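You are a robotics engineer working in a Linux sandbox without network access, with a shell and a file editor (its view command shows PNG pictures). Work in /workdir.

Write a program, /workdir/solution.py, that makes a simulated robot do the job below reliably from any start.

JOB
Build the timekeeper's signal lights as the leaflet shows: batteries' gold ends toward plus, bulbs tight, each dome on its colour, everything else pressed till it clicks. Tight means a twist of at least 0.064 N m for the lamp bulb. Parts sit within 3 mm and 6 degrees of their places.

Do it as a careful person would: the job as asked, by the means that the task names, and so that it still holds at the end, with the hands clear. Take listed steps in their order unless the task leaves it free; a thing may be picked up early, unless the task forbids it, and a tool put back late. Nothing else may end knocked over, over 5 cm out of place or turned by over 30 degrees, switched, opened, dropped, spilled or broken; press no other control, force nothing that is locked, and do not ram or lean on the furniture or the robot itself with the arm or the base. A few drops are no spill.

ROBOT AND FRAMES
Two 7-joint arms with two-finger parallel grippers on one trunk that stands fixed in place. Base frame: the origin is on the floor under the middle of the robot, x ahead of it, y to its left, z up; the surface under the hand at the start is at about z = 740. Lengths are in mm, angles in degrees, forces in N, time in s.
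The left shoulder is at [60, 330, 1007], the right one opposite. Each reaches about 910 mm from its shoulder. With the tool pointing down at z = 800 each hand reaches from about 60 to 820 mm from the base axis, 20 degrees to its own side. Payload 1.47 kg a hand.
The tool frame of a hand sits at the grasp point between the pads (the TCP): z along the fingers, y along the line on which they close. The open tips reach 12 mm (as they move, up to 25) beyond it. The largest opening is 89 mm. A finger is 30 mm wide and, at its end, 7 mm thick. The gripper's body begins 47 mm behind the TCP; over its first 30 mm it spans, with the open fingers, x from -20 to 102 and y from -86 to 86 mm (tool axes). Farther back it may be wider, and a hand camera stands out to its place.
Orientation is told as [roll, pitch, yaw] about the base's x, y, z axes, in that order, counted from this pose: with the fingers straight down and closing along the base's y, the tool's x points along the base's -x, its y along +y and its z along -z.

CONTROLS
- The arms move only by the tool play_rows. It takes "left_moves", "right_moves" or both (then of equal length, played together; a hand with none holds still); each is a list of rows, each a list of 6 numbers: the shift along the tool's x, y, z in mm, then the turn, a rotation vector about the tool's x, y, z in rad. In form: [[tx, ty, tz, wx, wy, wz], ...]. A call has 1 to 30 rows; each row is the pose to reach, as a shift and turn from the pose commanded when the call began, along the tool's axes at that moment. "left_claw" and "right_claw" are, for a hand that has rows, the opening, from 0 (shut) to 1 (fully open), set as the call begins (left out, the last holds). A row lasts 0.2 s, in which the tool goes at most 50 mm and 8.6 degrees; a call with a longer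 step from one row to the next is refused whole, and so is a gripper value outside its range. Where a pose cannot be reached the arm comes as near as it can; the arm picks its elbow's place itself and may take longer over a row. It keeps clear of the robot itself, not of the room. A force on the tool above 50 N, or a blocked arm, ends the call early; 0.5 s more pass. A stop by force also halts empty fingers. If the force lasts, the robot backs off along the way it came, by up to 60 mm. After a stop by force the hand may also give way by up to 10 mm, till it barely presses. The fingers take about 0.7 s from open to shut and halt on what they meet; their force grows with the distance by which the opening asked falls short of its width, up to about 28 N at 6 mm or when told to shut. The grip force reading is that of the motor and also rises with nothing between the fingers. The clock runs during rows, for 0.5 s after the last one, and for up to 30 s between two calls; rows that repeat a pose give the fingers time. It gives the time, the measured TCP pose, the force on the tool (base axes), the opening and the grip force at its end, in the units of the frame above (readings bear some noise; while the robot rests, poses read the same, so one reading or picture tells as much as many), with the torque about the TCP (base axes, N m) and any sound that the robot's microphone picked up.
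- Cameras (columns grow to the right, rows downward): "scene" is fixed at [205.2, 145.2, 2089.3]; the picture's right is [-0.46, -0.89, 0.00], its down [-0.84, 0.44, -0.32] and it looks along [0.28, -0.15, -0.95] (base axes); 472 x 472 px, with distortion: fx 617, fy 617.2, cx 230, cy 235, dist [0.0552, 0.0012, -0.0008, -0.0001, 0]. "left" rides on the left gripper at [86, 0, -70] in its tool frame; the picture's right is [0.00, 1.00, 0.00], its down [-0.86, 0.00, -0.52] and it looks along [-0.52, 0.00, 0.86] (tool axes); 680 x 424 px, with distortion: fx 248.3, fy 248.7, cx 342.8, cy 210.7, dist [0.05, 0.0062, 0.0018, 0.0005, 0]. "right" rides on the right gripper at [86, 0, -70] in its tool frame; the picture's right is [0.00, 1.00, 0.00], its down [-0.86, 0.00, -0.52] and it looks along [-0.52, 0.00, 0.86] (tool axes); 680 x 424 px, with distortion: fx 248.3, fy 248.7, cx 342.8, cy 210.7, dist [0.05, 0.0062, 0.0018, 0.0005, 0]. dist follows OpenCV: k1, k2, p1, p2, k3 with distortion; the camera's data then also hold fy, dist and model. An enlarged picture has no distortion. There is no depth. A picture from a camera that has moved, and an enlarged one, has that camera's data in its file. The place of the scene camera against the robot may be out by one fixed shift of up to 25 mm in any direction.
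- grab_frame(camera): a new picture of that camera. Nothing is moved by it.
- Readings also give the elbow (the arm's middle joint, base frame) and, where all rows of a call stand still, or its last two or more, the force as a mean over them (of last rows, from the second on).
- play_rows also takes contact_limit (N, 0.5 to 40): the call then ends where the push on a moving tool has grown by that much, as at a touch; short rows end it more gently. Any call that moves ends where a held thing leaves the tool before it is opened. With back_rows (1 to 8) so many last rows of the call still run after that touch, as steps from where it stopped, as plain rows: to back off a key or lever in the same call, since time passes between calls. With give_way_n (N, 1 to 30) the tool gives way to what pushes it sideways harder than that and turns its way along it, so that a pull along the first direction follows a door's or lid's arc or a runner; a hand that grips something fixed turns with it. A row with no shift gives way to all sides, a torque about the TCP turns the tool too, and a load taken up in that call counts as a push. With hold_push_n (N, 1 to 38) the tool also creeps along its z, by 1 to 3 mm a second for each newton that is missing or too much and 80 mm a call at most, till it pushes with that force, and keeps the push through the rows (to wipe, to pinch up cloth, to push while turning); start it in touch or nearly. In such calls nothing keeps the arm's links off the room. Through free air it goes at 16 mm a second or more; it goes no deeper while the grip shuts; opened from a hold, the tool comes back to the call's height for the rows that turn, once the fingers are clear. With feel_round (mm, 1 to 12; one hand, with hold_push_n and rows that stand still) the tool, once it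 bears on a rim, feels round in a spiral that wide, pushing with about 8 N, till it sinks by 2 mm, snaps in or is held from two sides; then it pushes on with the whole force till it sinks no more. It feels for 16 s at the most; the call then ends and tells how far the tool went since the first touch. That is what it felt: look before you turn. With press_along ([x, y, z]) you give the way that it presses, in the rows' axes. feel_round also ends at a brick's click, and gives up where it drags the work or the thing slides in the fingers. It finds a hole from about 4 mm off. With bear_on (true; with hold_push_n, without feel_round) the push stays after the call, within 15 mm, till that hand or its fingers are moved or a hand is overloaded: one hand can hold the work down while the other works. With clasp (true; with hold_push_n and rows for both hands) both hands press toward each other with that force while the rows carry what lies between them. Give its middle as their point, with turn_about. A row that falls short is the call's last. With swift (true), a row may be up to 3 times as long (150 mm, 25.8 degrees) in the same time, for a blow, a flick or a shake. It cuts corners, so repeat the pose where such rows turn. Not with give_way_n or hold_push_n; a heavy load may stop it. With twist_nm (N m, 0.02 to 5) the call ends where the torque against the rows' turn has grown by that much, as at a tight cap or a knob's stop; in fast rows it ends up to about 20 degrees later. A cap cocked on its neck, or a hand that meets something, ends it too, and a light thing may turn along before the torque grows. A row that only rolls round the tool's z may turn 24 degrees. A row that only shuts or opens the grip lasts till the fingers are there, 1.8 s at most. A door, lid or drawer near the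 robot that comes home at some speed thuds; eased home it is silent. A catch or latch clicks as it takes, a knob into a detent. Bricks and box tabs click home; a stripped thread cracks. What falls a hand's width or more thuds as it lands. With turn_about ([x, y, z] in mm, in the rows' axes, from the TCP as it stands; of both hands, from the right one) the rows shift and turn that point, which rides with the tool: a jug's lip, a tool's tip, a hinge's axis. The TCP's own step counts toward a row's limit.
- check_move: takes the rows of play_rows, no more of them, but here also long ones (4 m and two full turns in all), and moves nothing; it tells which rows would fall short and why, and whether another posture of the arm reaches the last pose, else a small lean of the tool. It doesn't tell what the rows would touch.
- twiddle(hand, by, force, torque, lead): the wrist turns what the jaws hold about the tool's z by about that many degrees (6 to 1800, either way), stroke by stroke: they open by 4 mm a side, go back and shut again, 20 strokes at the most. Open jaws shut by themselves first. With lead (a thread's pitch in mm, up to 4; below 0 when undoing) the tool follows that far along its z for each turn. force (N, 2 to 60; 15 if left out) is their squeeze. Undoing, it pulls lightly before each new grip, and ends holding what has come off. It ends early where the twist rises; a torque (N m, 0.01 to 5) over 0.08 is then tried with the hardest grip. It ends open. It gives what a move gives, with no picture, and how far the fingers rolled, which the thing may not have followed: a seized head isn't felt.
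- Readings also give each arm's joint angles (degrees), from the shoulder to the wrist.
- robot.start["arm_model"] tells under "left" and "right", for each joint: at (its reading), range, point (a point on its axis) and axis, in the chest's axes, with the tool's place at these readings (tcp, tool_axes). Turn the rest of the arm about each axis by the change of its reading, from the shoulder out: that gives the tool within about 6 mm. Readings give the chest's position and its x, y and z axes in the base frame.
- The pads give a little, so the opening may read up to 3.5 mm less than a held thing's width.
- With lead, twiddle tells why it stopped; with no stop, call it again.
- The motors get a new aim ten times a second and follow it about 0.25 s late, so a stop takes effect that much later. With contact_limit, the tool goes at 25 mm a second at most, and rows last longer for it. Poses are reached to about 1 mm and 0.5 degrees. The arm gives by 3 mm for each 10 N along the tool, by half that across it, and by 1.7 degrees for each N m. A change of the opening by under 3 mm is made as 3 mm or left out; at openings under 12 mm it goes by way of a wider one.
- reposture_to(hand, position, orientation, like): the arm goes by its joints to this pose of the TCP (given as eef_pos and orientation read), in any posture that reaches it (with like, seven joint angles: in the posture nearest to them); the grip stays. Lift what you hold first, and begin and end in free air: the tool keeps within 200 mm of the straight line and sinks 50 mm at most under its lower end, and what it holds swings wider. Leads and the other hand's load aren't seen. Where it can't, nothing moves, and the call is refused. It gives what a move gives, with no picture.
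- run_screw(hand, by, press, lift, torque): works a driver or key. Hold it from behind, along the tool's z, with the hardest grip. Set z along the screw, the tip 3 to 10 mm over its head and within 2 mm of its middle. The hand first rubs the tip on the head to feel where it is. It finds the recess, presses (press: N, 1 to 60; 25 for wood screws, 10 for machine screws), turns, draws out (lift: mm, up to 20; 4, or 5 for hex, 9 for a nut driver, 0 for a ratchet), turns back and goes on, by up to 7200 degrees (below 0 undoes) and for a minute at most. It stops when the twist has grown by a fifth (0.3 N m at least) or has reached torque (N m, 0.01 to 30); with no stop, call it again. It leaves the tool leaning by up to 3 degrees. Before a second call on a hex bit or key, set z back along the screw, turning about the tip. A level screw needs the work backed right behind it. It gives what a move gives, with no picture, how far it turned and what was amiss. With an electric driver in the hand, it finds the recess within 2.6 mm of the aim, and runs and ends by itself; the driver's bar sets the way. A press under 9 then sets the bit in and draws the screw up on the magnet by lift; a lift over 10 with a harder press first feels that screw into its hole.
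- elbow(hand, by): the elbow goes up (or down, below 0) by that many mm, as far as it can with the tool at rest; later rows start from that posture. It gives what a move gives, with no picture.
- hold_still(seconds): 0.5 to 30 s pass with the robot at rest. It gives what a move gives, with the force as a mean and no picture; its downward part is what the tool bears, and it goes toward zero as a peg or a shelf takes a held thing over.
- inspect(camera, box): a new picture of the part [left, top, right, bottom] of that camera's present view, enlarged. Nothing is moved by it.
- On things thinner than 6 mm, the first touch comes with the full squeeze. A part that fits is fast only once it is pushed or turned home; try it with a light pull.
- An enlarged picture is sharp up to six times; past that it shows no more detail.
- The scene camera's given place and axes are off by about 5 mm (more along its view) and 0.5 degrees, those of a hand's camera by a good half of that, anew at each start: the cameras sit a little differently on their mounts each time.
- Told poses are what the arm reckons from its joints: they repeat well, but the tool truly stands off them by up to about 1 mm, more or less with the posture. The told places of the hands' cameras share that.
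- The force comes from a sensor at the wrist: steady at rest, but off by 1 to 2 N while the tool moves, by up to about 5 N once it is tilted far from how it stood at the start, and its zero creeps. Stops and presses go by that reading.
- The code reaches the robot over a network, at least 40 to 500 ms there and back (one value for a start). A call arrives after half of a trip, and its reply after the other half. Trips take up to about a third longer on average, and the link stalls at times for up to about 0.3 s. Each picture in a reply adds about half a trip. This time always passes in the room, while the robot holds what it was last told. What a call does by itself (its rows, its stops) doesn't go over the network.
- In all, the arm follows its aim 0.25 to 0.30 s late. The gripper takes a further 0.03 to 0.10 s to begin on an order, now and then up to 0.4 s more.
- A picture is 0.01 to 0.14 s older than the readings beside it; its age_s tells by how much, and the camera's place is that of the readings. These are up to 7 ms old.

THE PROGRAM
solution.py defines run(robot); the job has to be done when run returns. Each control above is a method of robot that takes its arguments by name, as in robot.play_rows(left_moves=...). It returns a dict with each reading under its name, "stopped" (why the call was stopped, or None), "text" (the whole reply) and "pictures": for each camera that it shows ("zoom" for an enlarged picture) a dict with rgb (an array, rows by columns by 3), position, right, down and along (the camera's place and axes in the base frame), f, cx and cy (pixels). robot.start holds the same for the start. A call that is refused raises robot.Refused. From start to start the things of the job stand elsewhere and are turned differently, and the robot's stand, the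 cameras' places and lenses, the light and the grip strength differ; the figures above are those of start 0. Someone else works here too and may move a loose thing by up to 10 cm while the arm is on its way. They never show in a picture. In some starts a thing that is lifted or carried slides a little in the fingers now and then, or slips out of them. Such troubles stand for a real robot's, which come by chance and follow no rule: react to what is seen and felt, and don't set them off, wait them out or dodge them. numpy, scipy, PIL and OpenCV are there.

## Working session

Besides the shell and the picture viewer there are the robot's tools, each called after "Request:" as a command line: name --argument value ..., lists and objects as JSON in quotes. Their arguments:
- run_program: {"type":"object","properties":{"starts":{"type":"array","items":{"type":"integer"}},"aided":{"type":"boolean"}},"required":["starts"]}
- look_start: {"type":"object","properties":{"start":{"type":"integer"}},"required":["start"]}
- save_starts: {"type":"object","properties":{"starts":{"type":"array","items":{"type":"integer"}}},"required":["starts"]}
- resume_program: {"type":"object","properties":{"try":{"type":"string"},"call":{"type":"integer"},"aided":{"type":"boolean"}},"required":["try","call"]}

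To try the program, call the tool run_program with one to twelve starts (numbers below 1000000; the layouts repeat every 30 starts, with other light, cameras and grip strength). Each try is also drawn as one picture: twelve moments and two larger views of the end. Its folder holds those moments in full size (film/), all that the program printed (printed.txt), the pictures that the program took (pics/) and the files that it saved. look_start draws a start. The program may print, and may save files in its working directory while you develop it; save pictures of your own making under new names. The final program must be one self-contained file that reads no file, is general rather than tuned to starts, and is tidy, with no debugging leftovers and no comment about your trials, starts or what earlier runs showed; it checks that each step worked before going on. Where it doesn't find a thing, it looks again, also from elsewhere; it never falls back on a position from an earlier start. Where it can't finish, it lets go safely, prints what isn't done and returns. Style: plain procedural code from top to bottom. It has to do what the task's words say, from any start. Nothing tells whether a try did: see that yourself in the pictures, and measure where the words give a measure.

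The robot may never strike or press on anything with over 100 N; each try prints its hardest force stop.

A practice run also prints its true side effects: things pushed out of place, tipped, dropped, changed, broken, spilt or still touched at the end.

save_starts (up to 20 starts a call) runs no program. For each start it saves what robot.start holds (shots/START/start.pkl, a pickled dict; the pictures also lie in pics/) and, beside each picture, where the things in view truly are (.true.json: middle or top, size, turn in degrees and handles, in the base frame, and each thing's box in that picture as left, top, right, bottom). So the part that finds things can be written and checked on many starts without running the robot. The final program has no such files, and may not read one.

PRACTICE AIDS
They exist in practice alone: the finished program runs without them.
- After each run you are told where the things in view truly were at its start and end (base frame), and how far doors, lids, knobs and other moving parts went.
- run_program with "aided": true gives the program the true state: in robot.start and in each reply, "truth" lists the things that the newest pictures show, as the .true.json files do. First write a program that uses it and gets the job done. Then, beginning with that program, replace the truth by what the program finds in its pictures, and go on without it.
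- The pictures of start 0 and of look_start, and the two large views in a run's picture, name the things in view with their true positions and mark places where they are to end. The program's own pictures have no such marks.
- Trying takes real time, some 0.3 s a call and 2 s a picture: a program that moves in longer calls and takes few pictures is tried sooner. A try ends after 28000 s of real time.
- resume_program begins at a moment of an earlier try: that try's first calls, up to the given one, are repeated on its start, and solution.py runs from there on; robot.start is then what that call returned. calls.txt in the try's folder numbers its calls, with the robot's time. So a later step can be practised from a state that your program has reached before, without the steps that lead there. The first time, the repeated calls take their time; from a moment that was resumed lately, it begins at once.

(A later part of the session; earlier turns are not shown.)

Request:
run_program --starts '[49,50,51,53,55,57]' --aided true

```text
start 49: the program ran to its end; ended at 2950 s after 1254 calls; force stops 0; side effects: none; picture: runs/037_start49/film.png
truly, at the start (base frame, mm): signal case middle [573.0, 33.0, 769.0], turned -90.0 degrees; lamp reflector middle [428.0, 23.0, 748.0], turned 71.0 degrees; lamp reflector middle [370.0, -229.0, 748.0], turned -105.0 degrees; lamp reflector middle [630.0, -280.0, 748.0], turned -171.0 degrees; thick battery middle [439.0, 164.0, 753.0], turned -37.0 degrees; thick battery middle [583.0, 330.0, 753.0], turned -137.0 degrees; battery cover middle [709.0, 256.0, 756.0], turned 25.0 degrees; lamp bulb middle [438.0, -244.0, 752.0], turned 130.0 degrees; lamp bulb middle [400.0, -135.0, 752.0], turned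 -25.0 degrees; lamp bulb middle [722.0, 56.0, 752.0], turned -79.0 degrees; green dome middle [710.0, -26.0, 767.0], turned 32.0 degrees; amber dome middle [729.0, -149.0, 767.0], turned -120.0 degrees; red dome middle [726.0, 146.0, 767.0], turned -31.0 degrees; button cap middle [380.0, 233.0, 750.0], turned 157.0 degrees; battery rest middle [548.0, 228.0, 745.0], turned -90.0 degrees; bulb holder middle [583.0, -157.0, 750.0], turned -90.0 degrees
truly, at the end (base frame, mm): signal case middle [569.0, 31.0, 769.0], turned -91.0 degrees; lamp reflector middle [604.0, 113.0, 786.0], turned 73.0 degrees; lamp reflector middle [602.0, -51.0, 786.0], turned 57.0 degrees; lamp reflector middle [603.0, 31.0, 786.0], turned -153.0 degrees; thick battery middle [527.0, 109.0, 793.0], turned -91.0 degrees; thick battery middle [526.0, 54.0, 793.0], turned -92.0 degrees; battery cover middle [526.0, 82.0, 795.0], turned 89.0 degrees; lamp bulb middle [605.0, 113.0, 809.0], turned -127.0 degrees; lamp bulb middle [546.0, -114.0, 752.0], turned 80.0 degrees; lamp bulb middle [603.0, 31.0, 809.0], turned -111.0 degrees; green dome middle [710.0, -26.0, 767.0], turned 32.0 degrees; amber dome middle [729.0, -149.0, 767.0], turned -120.0 degrees; red dome middle [756.0, 194.0, 767.0], turned 59.0 degrees; button cap middle [524.0, -43.0, 792.0], turned 107.0 degrees; blue club t-shirt middle [438.0, 734.0, 781.0], its own corners (two of the hem, then the upper outer ends) [[302.0, 778.0, 742.0], [438.0, 752.0, 741.0], [352.0, 657.0, 743.0], [368.0, 813.0, 741.0]], the middle of its top edge [578.0, 725.0, 749.0], 13% lying open
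[0/47]   [47] before ['heard: thud']
[0/52] DROP battery at [49.  3.] -> [(array([ 63.,  -4., 791.]), 19)]
[0/52] Setback: injected
[1/179] DROP battery at [-25. -40.] -> [(array([-22., -24., 793.]), 46)]
[1/179] Setback: injected
[1/259] pluck battery False
[1/259] drag battery
[1/278] drag battery
[1/306] Setback: the battery has slipped out
[2/411] DROP cover at [-104.   51.] -> [(array([-107.,  105.,  760.]), 90)]
[2/411] Setback: injected
[2/445] pluck cover True
[6/598] DROP reflector near [84. 40.] -> [(array([ 87.,  61., 795.]), 35)]
[6/598] Setback: injected
[8/759] DROP bulb at [-102.  -53.] -> [(array([-103.,  -53.,  837.]), 0), (array([-22., 151., 752.]), 76)]
[8/759] Setback: injected
[8/833] Setback: no loose bulb shows on the case
[9/878] Setback: the bulb is not where it was
[9/976] DROP bulb near [86. 35.] -> [(array([ 82.,  35., 814.]), 0)]
[9/976] Setback: injected
[9/1081] Setback: the bulb did not show in its seat
[9/1156] Setback: no loose bulb shows on the case
[9/1159] pluck bulb False
[9/1159] drag bulb
[9/1173] drag bulb
[9/1184] Setback: the bulb is not where it was
[9/1236] pluck bulb False
[9/1236] drag bulb
[9/1248] Setback: the bulb is not where it was
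[9/1248] STEP FAILED the bulb could not be fitted
[9/1249] Stopped: the bulb could not be fitted
[9/1249] Not done: bulb, dome, dome, dome
[9/1253] end clock 2950 real 4406

start 50: the program ran to its end; ended at 1542 s after 516 calls; force stops 0; side effects: none; picture: runs/037_start50/film.png
truly, at the start (base frame, mm): signal case middle [580.0, 89.0, 769.0], turned -92.0 degrees; lamp reflector middle [717.0, -52.0, 748.0], turned -69.0 degrees; lamp reflector middle [396.0, -3.0, 748.0], turned -57.0 degrees; lamp reflector middle [469.0, -180.0, 748.0], turned -104.0 degrees; thick battery middle [445.0, 99.0, 753.0], turned 137.0 degrees; thick battery middle [389.0, 309.0, 753.0], turned 49.0 degrees; battery cover middle [655.0, 396.0, 756.0], turned -163.0 degrees; lamp bulb middle [570.0, -197.0, 752.0], turned -113.0 degrees; lamp bulb middle [332.0, -93.0, 752.0], turned 114.0 degrees; lamp bulb middle [724.0, -192.0, 752.0], turned -23.0 degrees; green dome middle [665.0, 295.0, 767.0], turned 176.0 degrees; amber dome middle [725.0, 46.0, 767.0], turned 137.0 degrees; red dome middle [626.0, 483.0, 767.0], turned 5.0 degrees; button cap middle [360.0, 163.0, 750.0], turned 112.0 degrees; battery rest middle [548.0, 278.0, 745.0], turned -90.0 degrees; bulb holder middle [583.0, -107.0, 750.0], turned -90.0 degrees
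truly, at the end (base frame, mm): signal case middle [576.0, 83.0, 769.0], turned -95.0 degrees; lamp reflector middle [717.0, -52.0, 748.0], turned -69.0 degrees; lamp reflector middle [615.0, 170.0, 798.0], turned -103.0 degrees; lamp reflector middle [469.0, -180.0, 748.0], turned -104.0 degrees; thick battery middle [539.0, 163.0, 793.0], turned -94.0 degrees; thick battery middle [534.0, 109.0, 793.0], turned -95.0 degrees; battery cover middle [537.0, 136.0, 795.0], turned 85.0 degrees; lamp bulb middle [570.0, -197.0, 752.0], turned -113.0 degrees; lamp bulb middle [332.0, -93.0, 752.0], turned 114.0 degrees; lamp bulb middle [724.0, -192.0, 752.0], turned -23.0 degrees; green dome middle [665.0, 295.0, 767.0], turned 176.0 degrees; amber dome middle [725.0, 46.0, 767.0], turned 137.0 degrees; red dome middle [626.0, 483.0, 767.0], turned 5.0 degrees; button cap middle [526.0, 11.0, 792.0], turned 120.0 degrees; blue club t-shirt middle [438.0, 784.0, 781.0], its own corners (two of the hem, then the upper outer ends) [[302.0, 828.0, 742.0], [438.0, 802.0, 741.0], [352.0, 707.0, 743.0], [368.0, 863.0, 741.0]], the middle of its top edge [578.0, 775.0, 749.0], 13% lying open
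[3/147] DROP cap at [37. 20.] -> [(array([ 36.,  19., 788.]), 0)]
[3/147] Setback: injected
[4/292] DROP reflector near [-88.  33.] -> [(array([-90.,  33., 798.]), 47)]
[4/292] Setback: injected
[4/371] Setback: the reflector is not between the fingers
[4/390] Setback: the fingers did not close on the reflector
[4/407] Setback: the fingers did not close on the reflector
[4/427] Setback: the arm stopped on its way: stopped (left hand): the held thing left the tool; the commanded pose is now the measured one
[4/511] Setback: the fingers did not close on the reflector
[4/511] STEP FAILED the reflector could not be fitted
[4/513] Stopped: the reflector could not be fitted
[4/513] Not done: reflector, reflector, reflector, bulb, bulb, bulb, dome, dome, dome
[4/516] end clock 1542 real 2392

start 51: the program ran to its end; ended at 2565 s after 1146 calls; force stops 1, the hardest at 50 N; side effects: none; picture: runs/037_start51/film.png
truly, at the start (base frame, mm): signal case middle [669.0, 121.0, 769.0], turned -88.0 degrees; lamp reflector middle [598.0, -256.0, 748.0], turned -83.0 degrees; lamp reflector middle [852.0, -126.0, 748.0], turned -35.0 degrees; lamp reflector middle [544.0, -15.0, 748.0], turned -73.0 degrees; thick battery middle [674.0, 450.0, 753.0], turned 111.0 degrees; thick battery middle [821.0, 129.0, 753.0], turned -55.0 degrees; battery cover middle [790.0, 320.0, 756.0], turned -159.0 degrees; lamp bulb middle [540.0, 173.0, 752.0], turned -103.0 degrees; lamp bulb middle [472.0, 119.0, 752.0], turned 118.0 degrees; lamp bulb middle [485.0, -80.0, 752.0], turned -3.0 degrees; green dome middle [763.0, 439.0, 767.0], turned 161.0 degrees; amber dome middle [415.0, 8.0, 767.0], turned -62.0 degrees; red dome middle [453.0, 279.0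, 767.0], turned 80.0 degrees; button cap middle [552.0, 342.0, 750.0], turned 15.0 degrees
truly, at the end (base frame, mm): signal case middle [670.0, 121.0, 769.0], turned -88.0 degrees; lamp reflector middle [704.0, 123.0, 786.0], turned -64.0 degrees; lamp reflector middle [706.0, 40.0, 786.0], turned 1.0 degrees; lamp reflector middle [701.0, 205.0, 786.0], turned 139.0 degrees; thick battery middle [623.0, 197.0, 793.0], turned -88.0 degrees; thick battery middle [625.0, 142.0, 793.0], turned -88.0 degrees; battery cover middle [624.0, 170.0, 795.0], turned -88.0 degrees; lamp bulb middle [703.0, 122.0, 809.0], turned 65.0 degrees; lamp bulb middle [668.0, -20.0, 777.0], turned -49.0 degrees; lamp bulb middle [701.0, 204.0, 809.0], turned 167.0 degrees; green dome middle [763.0, 439.0, 767.0], turned 161.0 degrees; amber dome middle [412.0, 5.0, 767.0], turned -152.0 degrees; red dome middle [453.0, 279.0, 767.0], turned 80.0 degrees; button cap middle [628.0, 45.0, 792.0], turned -109.0 degrees
[0/45] Setback: the battery has slipped out
[1/111] DROP battery at [91. 42.] -> [(array([189., 188., 753.]), 54)]
[1/111] Setback: injected
[3/209] Setback: a pose is out of reach
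[4/267] DROP reflector at [-41. -52.] -> [(array([-41., -53., 819.]), 0)]
[4/267] Setback: injected
[6/439] DROP reflector near [82. 31.] -> [(array([ 84.,  27., 798.]), 47)]
[6/439] Setback: injected
[7/600] DROP bulb near [-77.  40.] -> [(array([-174.,  -26.,  753.]), 87)]
[7/600] Setback: injected
[8/695] DROP bulb near [-3. 33.] -> [(array([ -0.,  34., 814.]), 0)]
[8/695] Setback: injected
[8/773] Setback: the bulb turns out to be in a seat
[9/834] DROP bulb near [87. 32.] -> [(array([140.,  16., 780.]), 124)]
[9/834] Setback: injected
[9/855] pluck bulb False
[9/855] drag bulb
[9/862]   [862] stroke ['stopped in row 14 (right hand): the force on the tool passed its limit at 50 N (the readings are from after th']
[9/866] drag bulb
[9/875] pluck bulb False
[9/875] drag bulb
[9/886] Setback: the bulb is not where it was
[9/906] pluck bulb False
[9/906] drag bulb
[9/915] drag bulb
[9/926] Setback: the bulb is not where it was
[9/963] pluck bulb False
[9/963] drag bulb
[9/975] drag bulb
[9/988] Setback: the bulb is not where it was
[9/1059] Setback: the bulb is not where it was
[9/1141] Setback: no loose bulb shows on the case
[9/1141] STEP FAILED the bulb could not be fitted
[9/1142] Stopped: the bulb could not be fitted
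[9/1142] Not done: bulb, dome, dome, dome
[9/1144] end clock 2565 real 3337

start 53: the program ran to its end; ended at 2162 s after 875 calls; force stops 0; side effects: sl mirror0 is still touched; picture: runs/037_start53/film.png
truly, at the start (base frame, mm): signal case middle [586.0, 70.0, 769.0], turned -87.0 degrees; lamp reflector middle [421.0, -219.0, 748.0], turned -56.0 degrees; lamp reflector middle [353.0, -79.0, 748.0], turned -165.0 degrees; lamp reflector middle [538.0, -316.0, 748.0], turned 110.0 degrees; thick battery middle [486.0, 431.0, 753.0], turned 2.0 degrees; thick battery middle [680.0, 298.0, 753.0], turned -116.0 degrees; battery cover middle [629.0, 452.0, 756.0], turned 102.0 degrees; lamp bulb middle [507.0, -185.0, 752.0], turned -77.0 degrees; lamp bulb middle [407.0, 122.0, 752.0], turned 52.0 degrees; lamp bulb middle [709.0, -219.0, 752.0], turned 15.0 degrees; green dome middle [742.0, 70.0, 767.0], turned -75.0 degrees; amber dome middle [593.0, -187.0, 767.0], turned -14.0 degrees; red dome middle [744.0, 209.0, 773.0], turned -168.0 degrees; button cap middle [746.0, 327.0, 750.0], turned -41.0 degrees; battery rest middle [548.0, 278.0, 745.0], turned -90.0 degrees; bulb holder middle [583.0, -107.0, 750.0], turned -90.0 degrees
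truly, at the end (base frame, mm): signal case middle [586.0, 70.0, 769.0], turned -87.0 degrees; lamp reflector middle [179.0, 365.0, 745.0], turned 178.0 degrees; lamp reflector middle [616.0, 154.0, 786.0], turned 157.0 degrees; lamp reflector middle [620.0, 72.0, 786.0], turned -35.0 degrees; thick battery middle [537.0, 144.0, 793.0], turned -86.0 degrees; thick battery middle [541.0, 90.0, 793.0], turned -87.0 degrees; battery cover middle [539.0, 117.0, 795.0], turned -86.0 degrees; lamp bulb middle [507.0, -185.0, 752.0], turned -77.0 degrees; lamp bulb middle [407.0, 122.0, 752.0], turned 52.0 degrees; lamp bulb middle [709.0, -219.0, 752.0], turned 15.0 degrees; green dome middle [742.0, 70.0, 767.0], turned -75.0 degrees; amber dome middle [593.0, -187.0, 767.0], turned -14.0 degrees; red dome middle [744.0, 209.0, 773.0], turned -168.0 degrees; button cap middle [547.0, -8.0, 792.0], turned -165.0 degrees; blue club t-shirt middle [438.0, 784.0, 781.0], its own corners (two of the hem, then the upper outer ends) [[302.0, 828.0, 742.0], [438.0, 802.0, 741.0], [352.0, 707.0, 743.0], [368.0, 863.0, 741.0]], the middle of its top edge [578.0, 775.0, 749.0], 13% lying open
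[0/54] DROP battery at [ 88. -28.] -> [(array([ 87.,  -6., 791.]), 136)]
[0/54] Setback: injected
[1/170] DROP battery at [-105.   22.] -> [(array([-182.,  -66.,  757.]), 61)]
[1/170] Setback: injected
[3/292] DROP cap at [3. 9.] -> [(array([-43.,  -7., 794.]), 90)]
[3/292] Setback: injected
[4/433] DROP reflector at [15. 24.] -> [(array([ 19.,  22., 797.]), 39)]
[4/433] Setback: injected
[6/576] DROP reflector at [-102.  -56.] -> [(array([-314., -387.,  748.]), 75)]
[6/576] Setback: injected
[6/651] Setback: no loose reflector shows on the case
[6/661] Setback: the reflector is not where it was
[6/730] Setback: the reflector is not where it was
[6/795] Setback: the reflector is not where it was
[6/872] Setback: no loose reflector shows on the case
[6/872] STEP FAILED the reflector could not be fitted
[6/873] Stopped: the reflector could not be fitted
[6/873] Not done: reflector, bulb, bulb, bulb, dome, dome, dome
[6/875] end clock 2162 real 3512

start 55: the program ran to its end; ended at 1520 s after 608 calls; force stops 0; side effects: none; picture: runs/037_start55/film.png
truly, at the start (base frame, mm): signal case middle [576.0, 30.0, 769.0], turned -90.0 degrees; lamp reflector middle [336.0, -151.0, 748.0], turned 118.0 degrees; lamp reflector middle [604.0, -236.0, 748.0], turned -5.0 degrees; lamp reflector middle [727.0, -255.0, 748.0], turned -121.0 degrees; thick battery middle [743.0, 349.0, 753.0], turned 41.0 degrees; thick battery middle [405.0, 18.0, 753.0], turned 122.0 degrees; battery cover middle [609.0, 346.0, 756.0], turned 99.0 degrees; lamp bulb middle [451.0, -168.0, 752.0], turned -1.0 degrees; lamp bulb middle [410.0, -94.0, 752.0], turned 94.0 degrees; lamp bulb middle [611.0, -334.0, 752.0], turned -58.0 degrees; green dome middle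 [745.0, 232.0, 767.0], turned 6.0 degrees; amber dome middle [718.0, -153.0, 767.0], turned -96.0 degrees; red dome middle [715.0, 46.0, 767.0], turned -20.0 degrees; button cap middle [476.0, 298.0, 750.0], turned 97.0 degrees; bulb holder middle [583.0, -157.0, 750.0], turned -90.0 degrees; battery rest middle [548.0, 228.0, 745.0], turned -90.0 degrees
truly, at the end (base frame, mm): signal case middle [576.0, 30.0, 769.0], turned -90.0 degrees; lamp reflector middle [347.0, 1.0, 748.0], turned 1.0 degrees; lamp reflector middle [514.0, 4.0, 798.0], turned 17.0 degrees; lamp reflector middle [609.0, 113.0, 786.0], turned -25.0 degrees; thick battery middle [532.0, 53.0, 794.0], turned -90.0 degrees; thick battery middle [532.0, 107.0, 793.0], turned -90.0 degrees; battery cover middle [532.0, 80.0, 795.0], turned -90.0 degrees; lamp bulb middle [451.0, -168.0, 752.0], turned -1.0 degrees; lamp bulb middle [410.0, -94.0, 752.0], turned 94.0 degrees; lamp bulb middle [611.0, -334.0, 752.0], turned -58.0 degrees; green dome middle [745.0, 232.0, 767.0], turned 6.0 degrees; amber dome middle [718.0, -153.0, 767.0], turned -96.0 degrees; red dome middle [715.0, 46.0, 767.0], turned -20.0 degrees; button cap middle [532.0, -45.0, 792.0], turned -39.0 degrees; bulb holder middle [583.0, -157.0, 750.0], turned -90.0 degrees; blue club t-shirt middle [438.0, 734.0, 781.0], its own corners (two of the hem, then the upper outer ends) [[302.0, 778.0, 742.0], [438.0, 752.0, 741.0], [352.0, 657.0, 743.0], [368.0, 813.0, 741.0]], the middle of its top edge [578.0, 725.0, 749.0], 13% lying open
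[1/86] DROP battery at [-28. -51.] -> [(array([-19.,  -7., 792.]), 177)]
[1/86] Setback: injected
[3/241] DROP cap at [ 47. -30.] -> [(array([ 48., -29., 788.]), 0)]
[3/241] Setback: injected
[4/372] DROP reflector at [ 48. -51.] -> [(array([ 27., -62., 798.]), 90)]
[4/372] Setback: injected
[4/453] pluck reflector False
[4/453] drag reflector
[4/453] Setback: no hand can reach the reflector from above
[4/463] Setback: no loose reflector shows on the case
[5/511] DROP reflector near [-3. 32.] -> [(array([ -7.,  31., 798.]), 48), (array([ 27., -62., 798.]), 90)]
[5/511] Setback: injected
[5/602] Setback: no free way leads there
[5/603] Setback: no free way leads there
[5/604] Setback: no free way leads there
[5/605] Setback: no free way leads there
[5/606] Setback: no free way leads there
[5/606] STEP FAILED the reflector could not be fitted
[5/607] Stopped: the reflector could not be fitted
[5/607] Not done: reflector, reflector, bulb, bulb, bulb, dome, dome, dome
[5/608] The hand could not be parked: no free way leads there
[5/608] end clock 1520 real 2632

start 57: the program ran to its end; ended at 1234 s after 474 calls; force stops 0; side effects: none; picture: runs/037_start57/film.png
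truly, at the start (base frame, mm): signal case middle [573.0, 33.0, 769.0], turned -90.0 degrees; lamp reflector middle [507.0, -258.0, 748.0], turned 144.0 degrees; lamp reflector middle [788.0, -247.0, 748.0], turned 58.0 degrees; lamp reflector middle [636.0, -269.0, 748.0], turned 129.0 degrees; thick battery middle [554.0, 332.0, 753.0], turned -102.0 degrees; thick battery middle [703.0, 117.0, 753.0], turned -139.0 degrees; battery cover middle [754.0, 337.0, 756.0], turned -133.0 degrees; lamp bulb middle [618.0, -348.0, 752.0], turned 152.0 degrees; lamp bulb middle [417.0, -229.0, 752.0], turned 26.0 degrees; lamp bulb middle [719.0, -9.0, 752.0], turned 132.0 degrees; green dome middle [411.0, 43.0, 767.0], turned -64.0 degrees; amber dome middle [424.0, -128.0, 767.0], turned -115.0 degrees; red dome middle [726.0, -152.0, 767.0], turned -81.0 degrees; button cap middle [357.0, 185.0, 750.0], turned -67.0 degrees; battery rest middle [548.0, 228.0, 745.0], turned -90.0 degrees; bulb holder middle [583.0, -157.0, 750.0], turned -90.0 degrees
truly, at the end (base frame, mm): signal case middle [573.0, 33.0, 769.0], turned -90.0 degrees; lamp reflector middle [507.0, -258.0, 748.0], turned 144.0 degrees; lamp reflector middle [788.0, -247.0, 748.0], turned 58.0 degrees; lamp reflector middle [636.0, -269.0, 748.0], turned 129.0 degrees; thick battery middle [529.0, 56.0, 793.0], turned -90.0 degrees; thick battery middle [529.0, 110.0, 793.0], turned -90.0 degrees; battery cover middle [529.0, 83.0, 795.0], turned 90.0 degrees; lamp bulb middle [618.0, -348.0, 752.0], turned 152.0 degrees; lamp bulb middle [417.0, -229.0, 752.0], turned 26.0 degrees; lamp bulb middle [719.0, -9.0, 752.0], turned 132.0 degrees; green dome middle [411.0, 43.0, 767.0], turned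 -64.0 degrees; amber dome middle [424.0, -128.0, 767.0], turned -115.0 degrees; red dome middle [726.0, -152.0, 767.0], turned -81.0 degrees; button cap middle [530.0, 82.0, 821.0], turned 65.0 degrees; blue club t-shirt middle [438.0, 734.0, 781.0], its own corners (two of the hem, then the upper outer ends) [[302.0, 778.0, 742.0], [438.0, 752.0, 741.0], [352.0, 657.0, 743.0], [368.0, 813.0, 741.0]], the middle of its top edge [578.0, 725.0, 749.0], 13% lying open
[1/88] DROP battery at [-73.   5.] -> [(array([-17., -70., 792.]), 20)]
[1/88] Setback: injected
[3/249] DROP cap at [-51. -40.] -> [(array([-49., -43., 821.]), 0)]
[3/249] Setback: injected
[3/325] Setback: no loose cap shows on the case
[3/326] Setback: no loose cap is to be seen
[3/398] Setback: no loose cap shows on the case
[3/399] Setback: no loose cap is to be seen
[3/471] Setback: no loose cap shows on the case
[3/471] STEP FAILED the cap could not be fitted
[3/472] Stopped: the cap could not be fitted
[3/472] Not done: cap, reflector, reflector, reflector, bulb, bulb, bulb, dome, dome, dome
[3/474] end clock 1234 real 2139
```

```bash
cd /workdir; for s in 55:580:608 55:440:465 57:305:330 51:198:212; do IFS=: read a b c <<< $s; echo == $a; awk -v b=$b -v c=$c '/^  #/{n=substr($1,2)+0} n>=b&&n<=c' runs/037_start$a/log.txt | grep -vE "case ok|fit fit_loose|go_to_view|survey|CHART" | sed -E "s/\['stopped in row ([0-9]+).*/STOP\1/" | cut -c1-170 | awk '/fit fit_in_hand/{k++; if(k>1) next} !/fit fit_in_hand/{k=0} {print}' | head -34; done
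```

```text
== 55
  #580 1445s locate_on_case/set_opening play r [596.5 -92.6 930. ] F[-0.6  1.  -0.7] op 88.9   J0,25,12,98,42,64,-111
  #582 1449s park/travel repo r [ 230.5 -619.7 1030.1] F[-0.6  0.  -0.4] op 88.9   J-60,-27,0,132,0,75,0
  FALLEN reflector 0.80 at [ -7.7  30.9 799.3] tilt 133 est-true [-1.3 -0.5  1.3] tilt 48
  PLAN reflector [605.7  37.5 799.3] cost 551 right to_seat False lean 13/30 [320.  -20.  760.5]
  #585 1484s close_in/set_opening play r [ 230.6 -619.8 1030. ] F[-0.3 -0.1  0. ] op 60.8   J-60,-27,0,132,0,75,0
  #586 1487s park/travel repo l [ 230.1  620.5 1030. ] F[-0.2 -0.7 -1.2] op 88.9   J-59,-27,0,132,0,74,0
  #587 1490s close_in/travel repo r [ 558.3 -435.1  994.6] F[-0.7 -0.3 -0.1] op 60.8   J-23,4,9,107,5,65,-42
  #588 1492s close_in/travel repo r [603.3  28.8 873.1] F[-0.1  0.1 -0.6] op 60.8   J26,36,4,83,11,55,-86
  #589 1493s close_in/travel play r [604.   31.6 873.2] F[-0.7  0.3 -0.1] op 60.8   J26,36,4,82,11,55,-86
    fit close_in reflector d[ 0.   0.1 -0. ] rot 0.1 edge 0.72 seen 1.00 est-true [-1.1  2.9  8.8] tilt 48
  #591 1494s bring/take play r [607.2  34.3 869.9] F[-0.5  0.3 -0.6] op 54.7   J24,39,6,79,14,58,-89
  #592 1497s bring/take play r [608.1  34.7 829.9] F[-0.1  0.2 -0.2] op 54.7 {'contact_limit': 6}  J23,42,7,81,14,53,-90
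  #593 1499s bring/take play r [608.   34.9 830.8] F[0.1 0.9 1.9] op 37.1   J23,42,7,81,14,53,-90
  #594 1501s bring/take play r [607.5  34.3 880.5] F[-0.3  0.3 -0.4] op 37.1   J23,38,7,78,13,59,-88
  #595 1502s lay_down/travel repo r [602.4  31.  900.4] F[-0.2  0.7 -0.4] op 37.1   J23,36,7,79,13,61,-88
  #596 1504s lay_down/travel repo r [329.7 -10.5 900.1] F[-0.1  0.  -0.9] op 37.1   J48,18,0,103,1,87,3
  #597 1505s lay_down/travel repo r [329.8 -10.7 821.4] F[-0.1 -0.2 -1.1] op 37.1   J47,24,1,108,1,76,3
    fit fit_in_hand reflector d[-0.4  0.5 -0.3] rot 0.0 edge 0.51 seen 1.00 est-true [5.8 5.6 4.8] tilt 92
  #599 1510s bring/lay_down play r [317.3 -24.8 785.8] F[-9.4  5.3 28.5] op 37.1  ["right hand out of reach, approached as far as the arm can: row 18 (row 18: the arm wou
  #600 1511s bring/lay_down play r [317.1 -24.4 786. ] F[-1.6  0.8  0. ] op 37.1 {'contact_limit': 4} STOP1
  #601 1513s lay_down/let_go play r [317.9 -25.5 786. ] F[-1.4  1.1 -0.1] op 54.7   J122,107,-42,155,41,-94,70
  #602 1514s lay_down/let_go play r [308.3 -18.6 825.3] F[-1.7  1.   0. ] op 54.7  ["right hand out of reach, approached as far as the arm can: row 5 (row 5: the arm woul
!!! Setback: no free way leads there
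  #603 1515s <module>/recover play r [308.4 -18.6 825.1] F[-1.3  0.9 -0.5] op 54.7  ["right hand out of reach, approached as far as the arm can: row 1 (row 1: the arm wou
!!! Setback: no free way leads there
  #604 1516s <module>/recover play r [308.4 -18.6 825.1] F[-1.2  1.  -0.1] op 54.7  ["right hand out of reach, approached as far as the arm can: row 1 (row 1: the arm wou
!!! Setback: no free way leads there
  #605 1518s <module>/recover play r [308.4 -18.6 825.1] F[-1.3  1.  -0.1] op 54.7  ["right hand out of reach, approached as far as the arm can: row 1 (row 1: the arm wou
!!! Setback: no free way leads there
  #606 1519s <module>/recover play r [308.4 -18.6 825.1] F[-1.5  1.   0. ] op 54.7  ["right hand out of reach, approached as far as the arm can: row 1 (row 1: the arm wou
!!! Setback: no free way leads there
!!! STEP FAILED the reflector could not be fitted
  #607 1520s <module>/recover play r [308.4 -18.6 825.1] F[-1.6  1.1 -0.4] op 54.7  ["right hand out of reach, approached as far as the arm can: row 1 (row 1: the arm wou
!!! Stopped: the reflector could not be fitted
== 55
  #441 1058s park/travel repo l [500.4 419.3 991.9] F[-1.1  0.4  0.7] op 88.9   J9,-1,-10,115,-21,72,58
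  #442 1061s park/travel repo l [ 230.1  619.9 1030.1] F[-0.4  0.  -1. ] op 88.9   J-60,-27,0,132,0,75,0
  #444 1066s locate_on_case/set_opening play r [597.  -92.5 930.2] F[-0.8  1.1 -0.6] op 88.9   J0,25,12,98,43,64,-111
  #446 1069s park/travel repo r [ 229.2 -619.6 1030. ] F[-0.6  0.4 -0.3] op 88.9   J-60,-27,0,132,0,75,0
  FALLEN reflector 0.71 at [-75.   29.2 785.6] tilt 9 est-true [ 89.9 101.4 -12.4] tilt 90
  PLAN reflector [603.9 105.4 785.6] cost 69 right to_seat False lean 9/0 [400. 110. 748.]
  #449 1104s close_in/set_opening play r [ 230.  -619.8 1029.9] F[-0.5  0.   0. ] op 60.8   J-59,-27,0,132,0,75,0
  #450 1107s park/travel repo l [ 229.6  620.4 1029.9] F[-0.5 -0.2 -1. ] op 88.9   J-59,-27,0,132,0,75,0
  #451 1108s close_in/travel repo r [ 585.9 -427.   996.4] F[-0.2  0.6  0.3] op 60.8   J-11,7,0,103,0,63,5
  #452 1110s close_in/travel repo r [600.6 102.7 858.8] F[-0.4  0.1 -0.2] op 60.8   J38,43,0,74,-1,52,10
    fit close_in reflector d[-0.2  0.5 -0. ] rot 0.1 edge 0.51 seen 1.00 est-true [ 91.5 105.1 -16.9] tilt 90
  PLAN reflector [605.5 109.1 781.1] cost inf left to_seat True lean 17/165 [609.3 112.8 786. ]
!!! pluck reflector False
!!! drag reflector
!!! Setback: no hand can reach the reflector from above
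  #454 1123s <module>/recover play r [600.4 102.3 901.2] F[-1.  -0.1  0. ] op 60.8   J38,40,0,72,-1,57,10
  #456 1127s locate_on_case/set_opening play r [450.5  30.4 930.3] F[-1.1  0.   1. ] op 88.9   J51,2,0,130,-65,35,102
  #461 1136s park/travel repo r [ 230.1 -619.8 1029.9] F[-0.4  0.  -0.1] op 88.9   J-59,-28,0,133,0,74,0
  FALLEN reflector 0.67 at [ 76.1  26.8 789.7] tilt 7 est-true [ 88.8 -49.4  -8.3] tilt 90
!!! Setback: no loose reflector shows on the case
  #464 1170s <module>/recover play l [596.5 152.9 940.2] F[ 1.1 -0.5 -3.6] op 88.9   J-6,23,11,98,41,69,-115
  PLAN reflector [ 725.9 -256.1  748. ] cost 10 right to_seat True lean 0/0 [609.4 112.8 786. ]
== 57
  #306 723s park/travel repo r [ 231.1 -619.8 1030.4] F[-0.1 -0.4 -0.3] op 0.0   J-60,-28,0,133,0,74,0
  #307 725s park/travel play r [ 230.4 -619.5 1030.1] F[ 0.1 -0.3  0. ] op 0.0   J-60,-28,0,133,0,74,0
  #316 768s locate_on_case/set_opening play l [477.5 -46.1 929.7] F[ 0.6 -0.4  0.5] op 89.0   J64,23,-8,99,-42,69,116
  #318 772s park/travel repo l [497.7 420.1 992.3] F[ 0.4 -0.6  0.2] op 89.0   J7,-2,-9,116,-21,72,58
  #319 774s park/travel repo l [ 229.3  620.  1030.3] F[ 0.5 -0.4  0.1] op 89.0   J-60,-28,0,132,0,75,0
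  #321 779s locate_on_case/set_opening play r [594.8 -88.2 929.8] F[-0.2 -0.5  0.1] op 89.0   J0,24,12,98,43,63,-111
  #323 783s park/travel repo r [ 229.4 -619.6 1030. ] F[ 0.2 -0.3 -0.2] op 89.0   J-60,-28,0,133,0,75,0
  FALLEN cap 0.62 at [ 74.2  34.2 792.1] tilt 90 est-true [  77.3 -123.8  -28.9] tilt 0
!!! Setback: no loose cap shows on the case
  #326 810s <module>/recover play l [594.7 156.8 939.9] F[ 0.3 -0.3 -0.1] op 89.0   J-6,22,10,99,41,70,-115
!!! Setback: no loose cap is to be seen
  #327 811s <module>/recover play l [594.3 157.7 949.7] F[ 0.4 -0.4  0. ] op 89.0   J-6,22,10,98,41,71,-114
  #328 815s park/travel repo l [ 230.5  619.5 1030.2] F[ 0.3 -0.5  0.2] op 89.0   J-60,-28,0,132,0,75,0
== 51
  #198 406s press_home/ease_off play l [621.  170.2 835.7] F[ 0.7 -1.   2.1] op 0.0 {'hold_push_n': 1.5}  J16,29,0,98,0,51,90
  #199 408s <module>/press_home play l [619.5 170.6 873.4] F[-0.3 -0.1 -0.2] op 0.0   J16,26,-1,96,0,57,90
STEP 3 cap white call 199 real 505
  PLAN cap [553.5 341.4 749.7] cost 7 left to_seat True lean 0/0 [628.4  44.8 792. ]
  #202 414s close_in/set_opening play l [553.4 283.6 855.6] F[-0.2  0.1  0.2] op 52.0   J17,16,-5,116,-21,53,115
  #203 416s close_in/travel repo l [553.1 341.1 859.7] F[-0.4  0.1  0.3] op 52.0   J-2,12,0,120,0,47,31
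  #204 417s close_in/travel repo l [553.7 341.1 822. ] F[-0.3 -0.2  0.2] op 52.0   J-1,16,0,121,0,41,31
    fit close_in cap d[-0.3 -0.1 -0.1] rot 0.0 edge 0.72 seen 1.00 est-true [ 1.2 -0.7 -0.6] tilt 0
  #206 419s bring/take play l [552.9 341.  811.9] F[-0.7 -0.3  0. ] op 46.0   J-1,17,0,122,0,40,32
  #207 422s bring/take play l [553.  341.1 771.9] F[-0.3  0.   0. ] op 46.0 {'contact_limit': 6}  J-1,22,0,123,0,34,32
  #208 424s bring/take play l [553.1 341.1 772. ] F[-0.3 -0.1  0.3] op 31.7   J-1,22,0,123,0,34,32
  #209 426s bring/take play l [553.4 341.  822. ] F[-0.6 -0.1 -0.4] op 31.7   J-1,16,0,122,0,41,32
!!! Setback: a pose is out of reach
  #210 428s <module>/recover play l [553.  341.4 900.2] F[-0.2  0.3 -0.3] op 31.7   J-1,8,0,117,0,53,32
  #211 431s put_aside/travel repo l [479.7 420.5 859.7] F[-0.5 -0.1 -0.5] op 31.7   J-4,1,-8,134,0,44,92
  #212 432s put_aside/travel repo l [480.6 419.7 812. ] F[-0.1 -0.1 -0.3] op 31.7   J-12,7,0,136,0,36,92
```

```bash
cd /workdir; wc -l src/*.py; cat dev/build.sh; ls runs | tail -5
```

```text
  150 src/10_core.py
  141 src/20_shapes.py
  153 src/30_motion.py
   88 src/40_camera.py
  189 src/50_outline.py
   63 src/60_case.py
  280 src/70_find.py
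  100 src/75_fallen.py
  182 src/80_plan.py
  686 src/90_job.py
 2032 total
#!/bin/bash
# usage: build.sh [extra files]  -> solution.py
cd /workdir; cat src/[1-9]*.py "$@" > solution.py; python3 -m py_compile solution.py
037_start50
037_start51
037_start53
037_start55
037_start57
```

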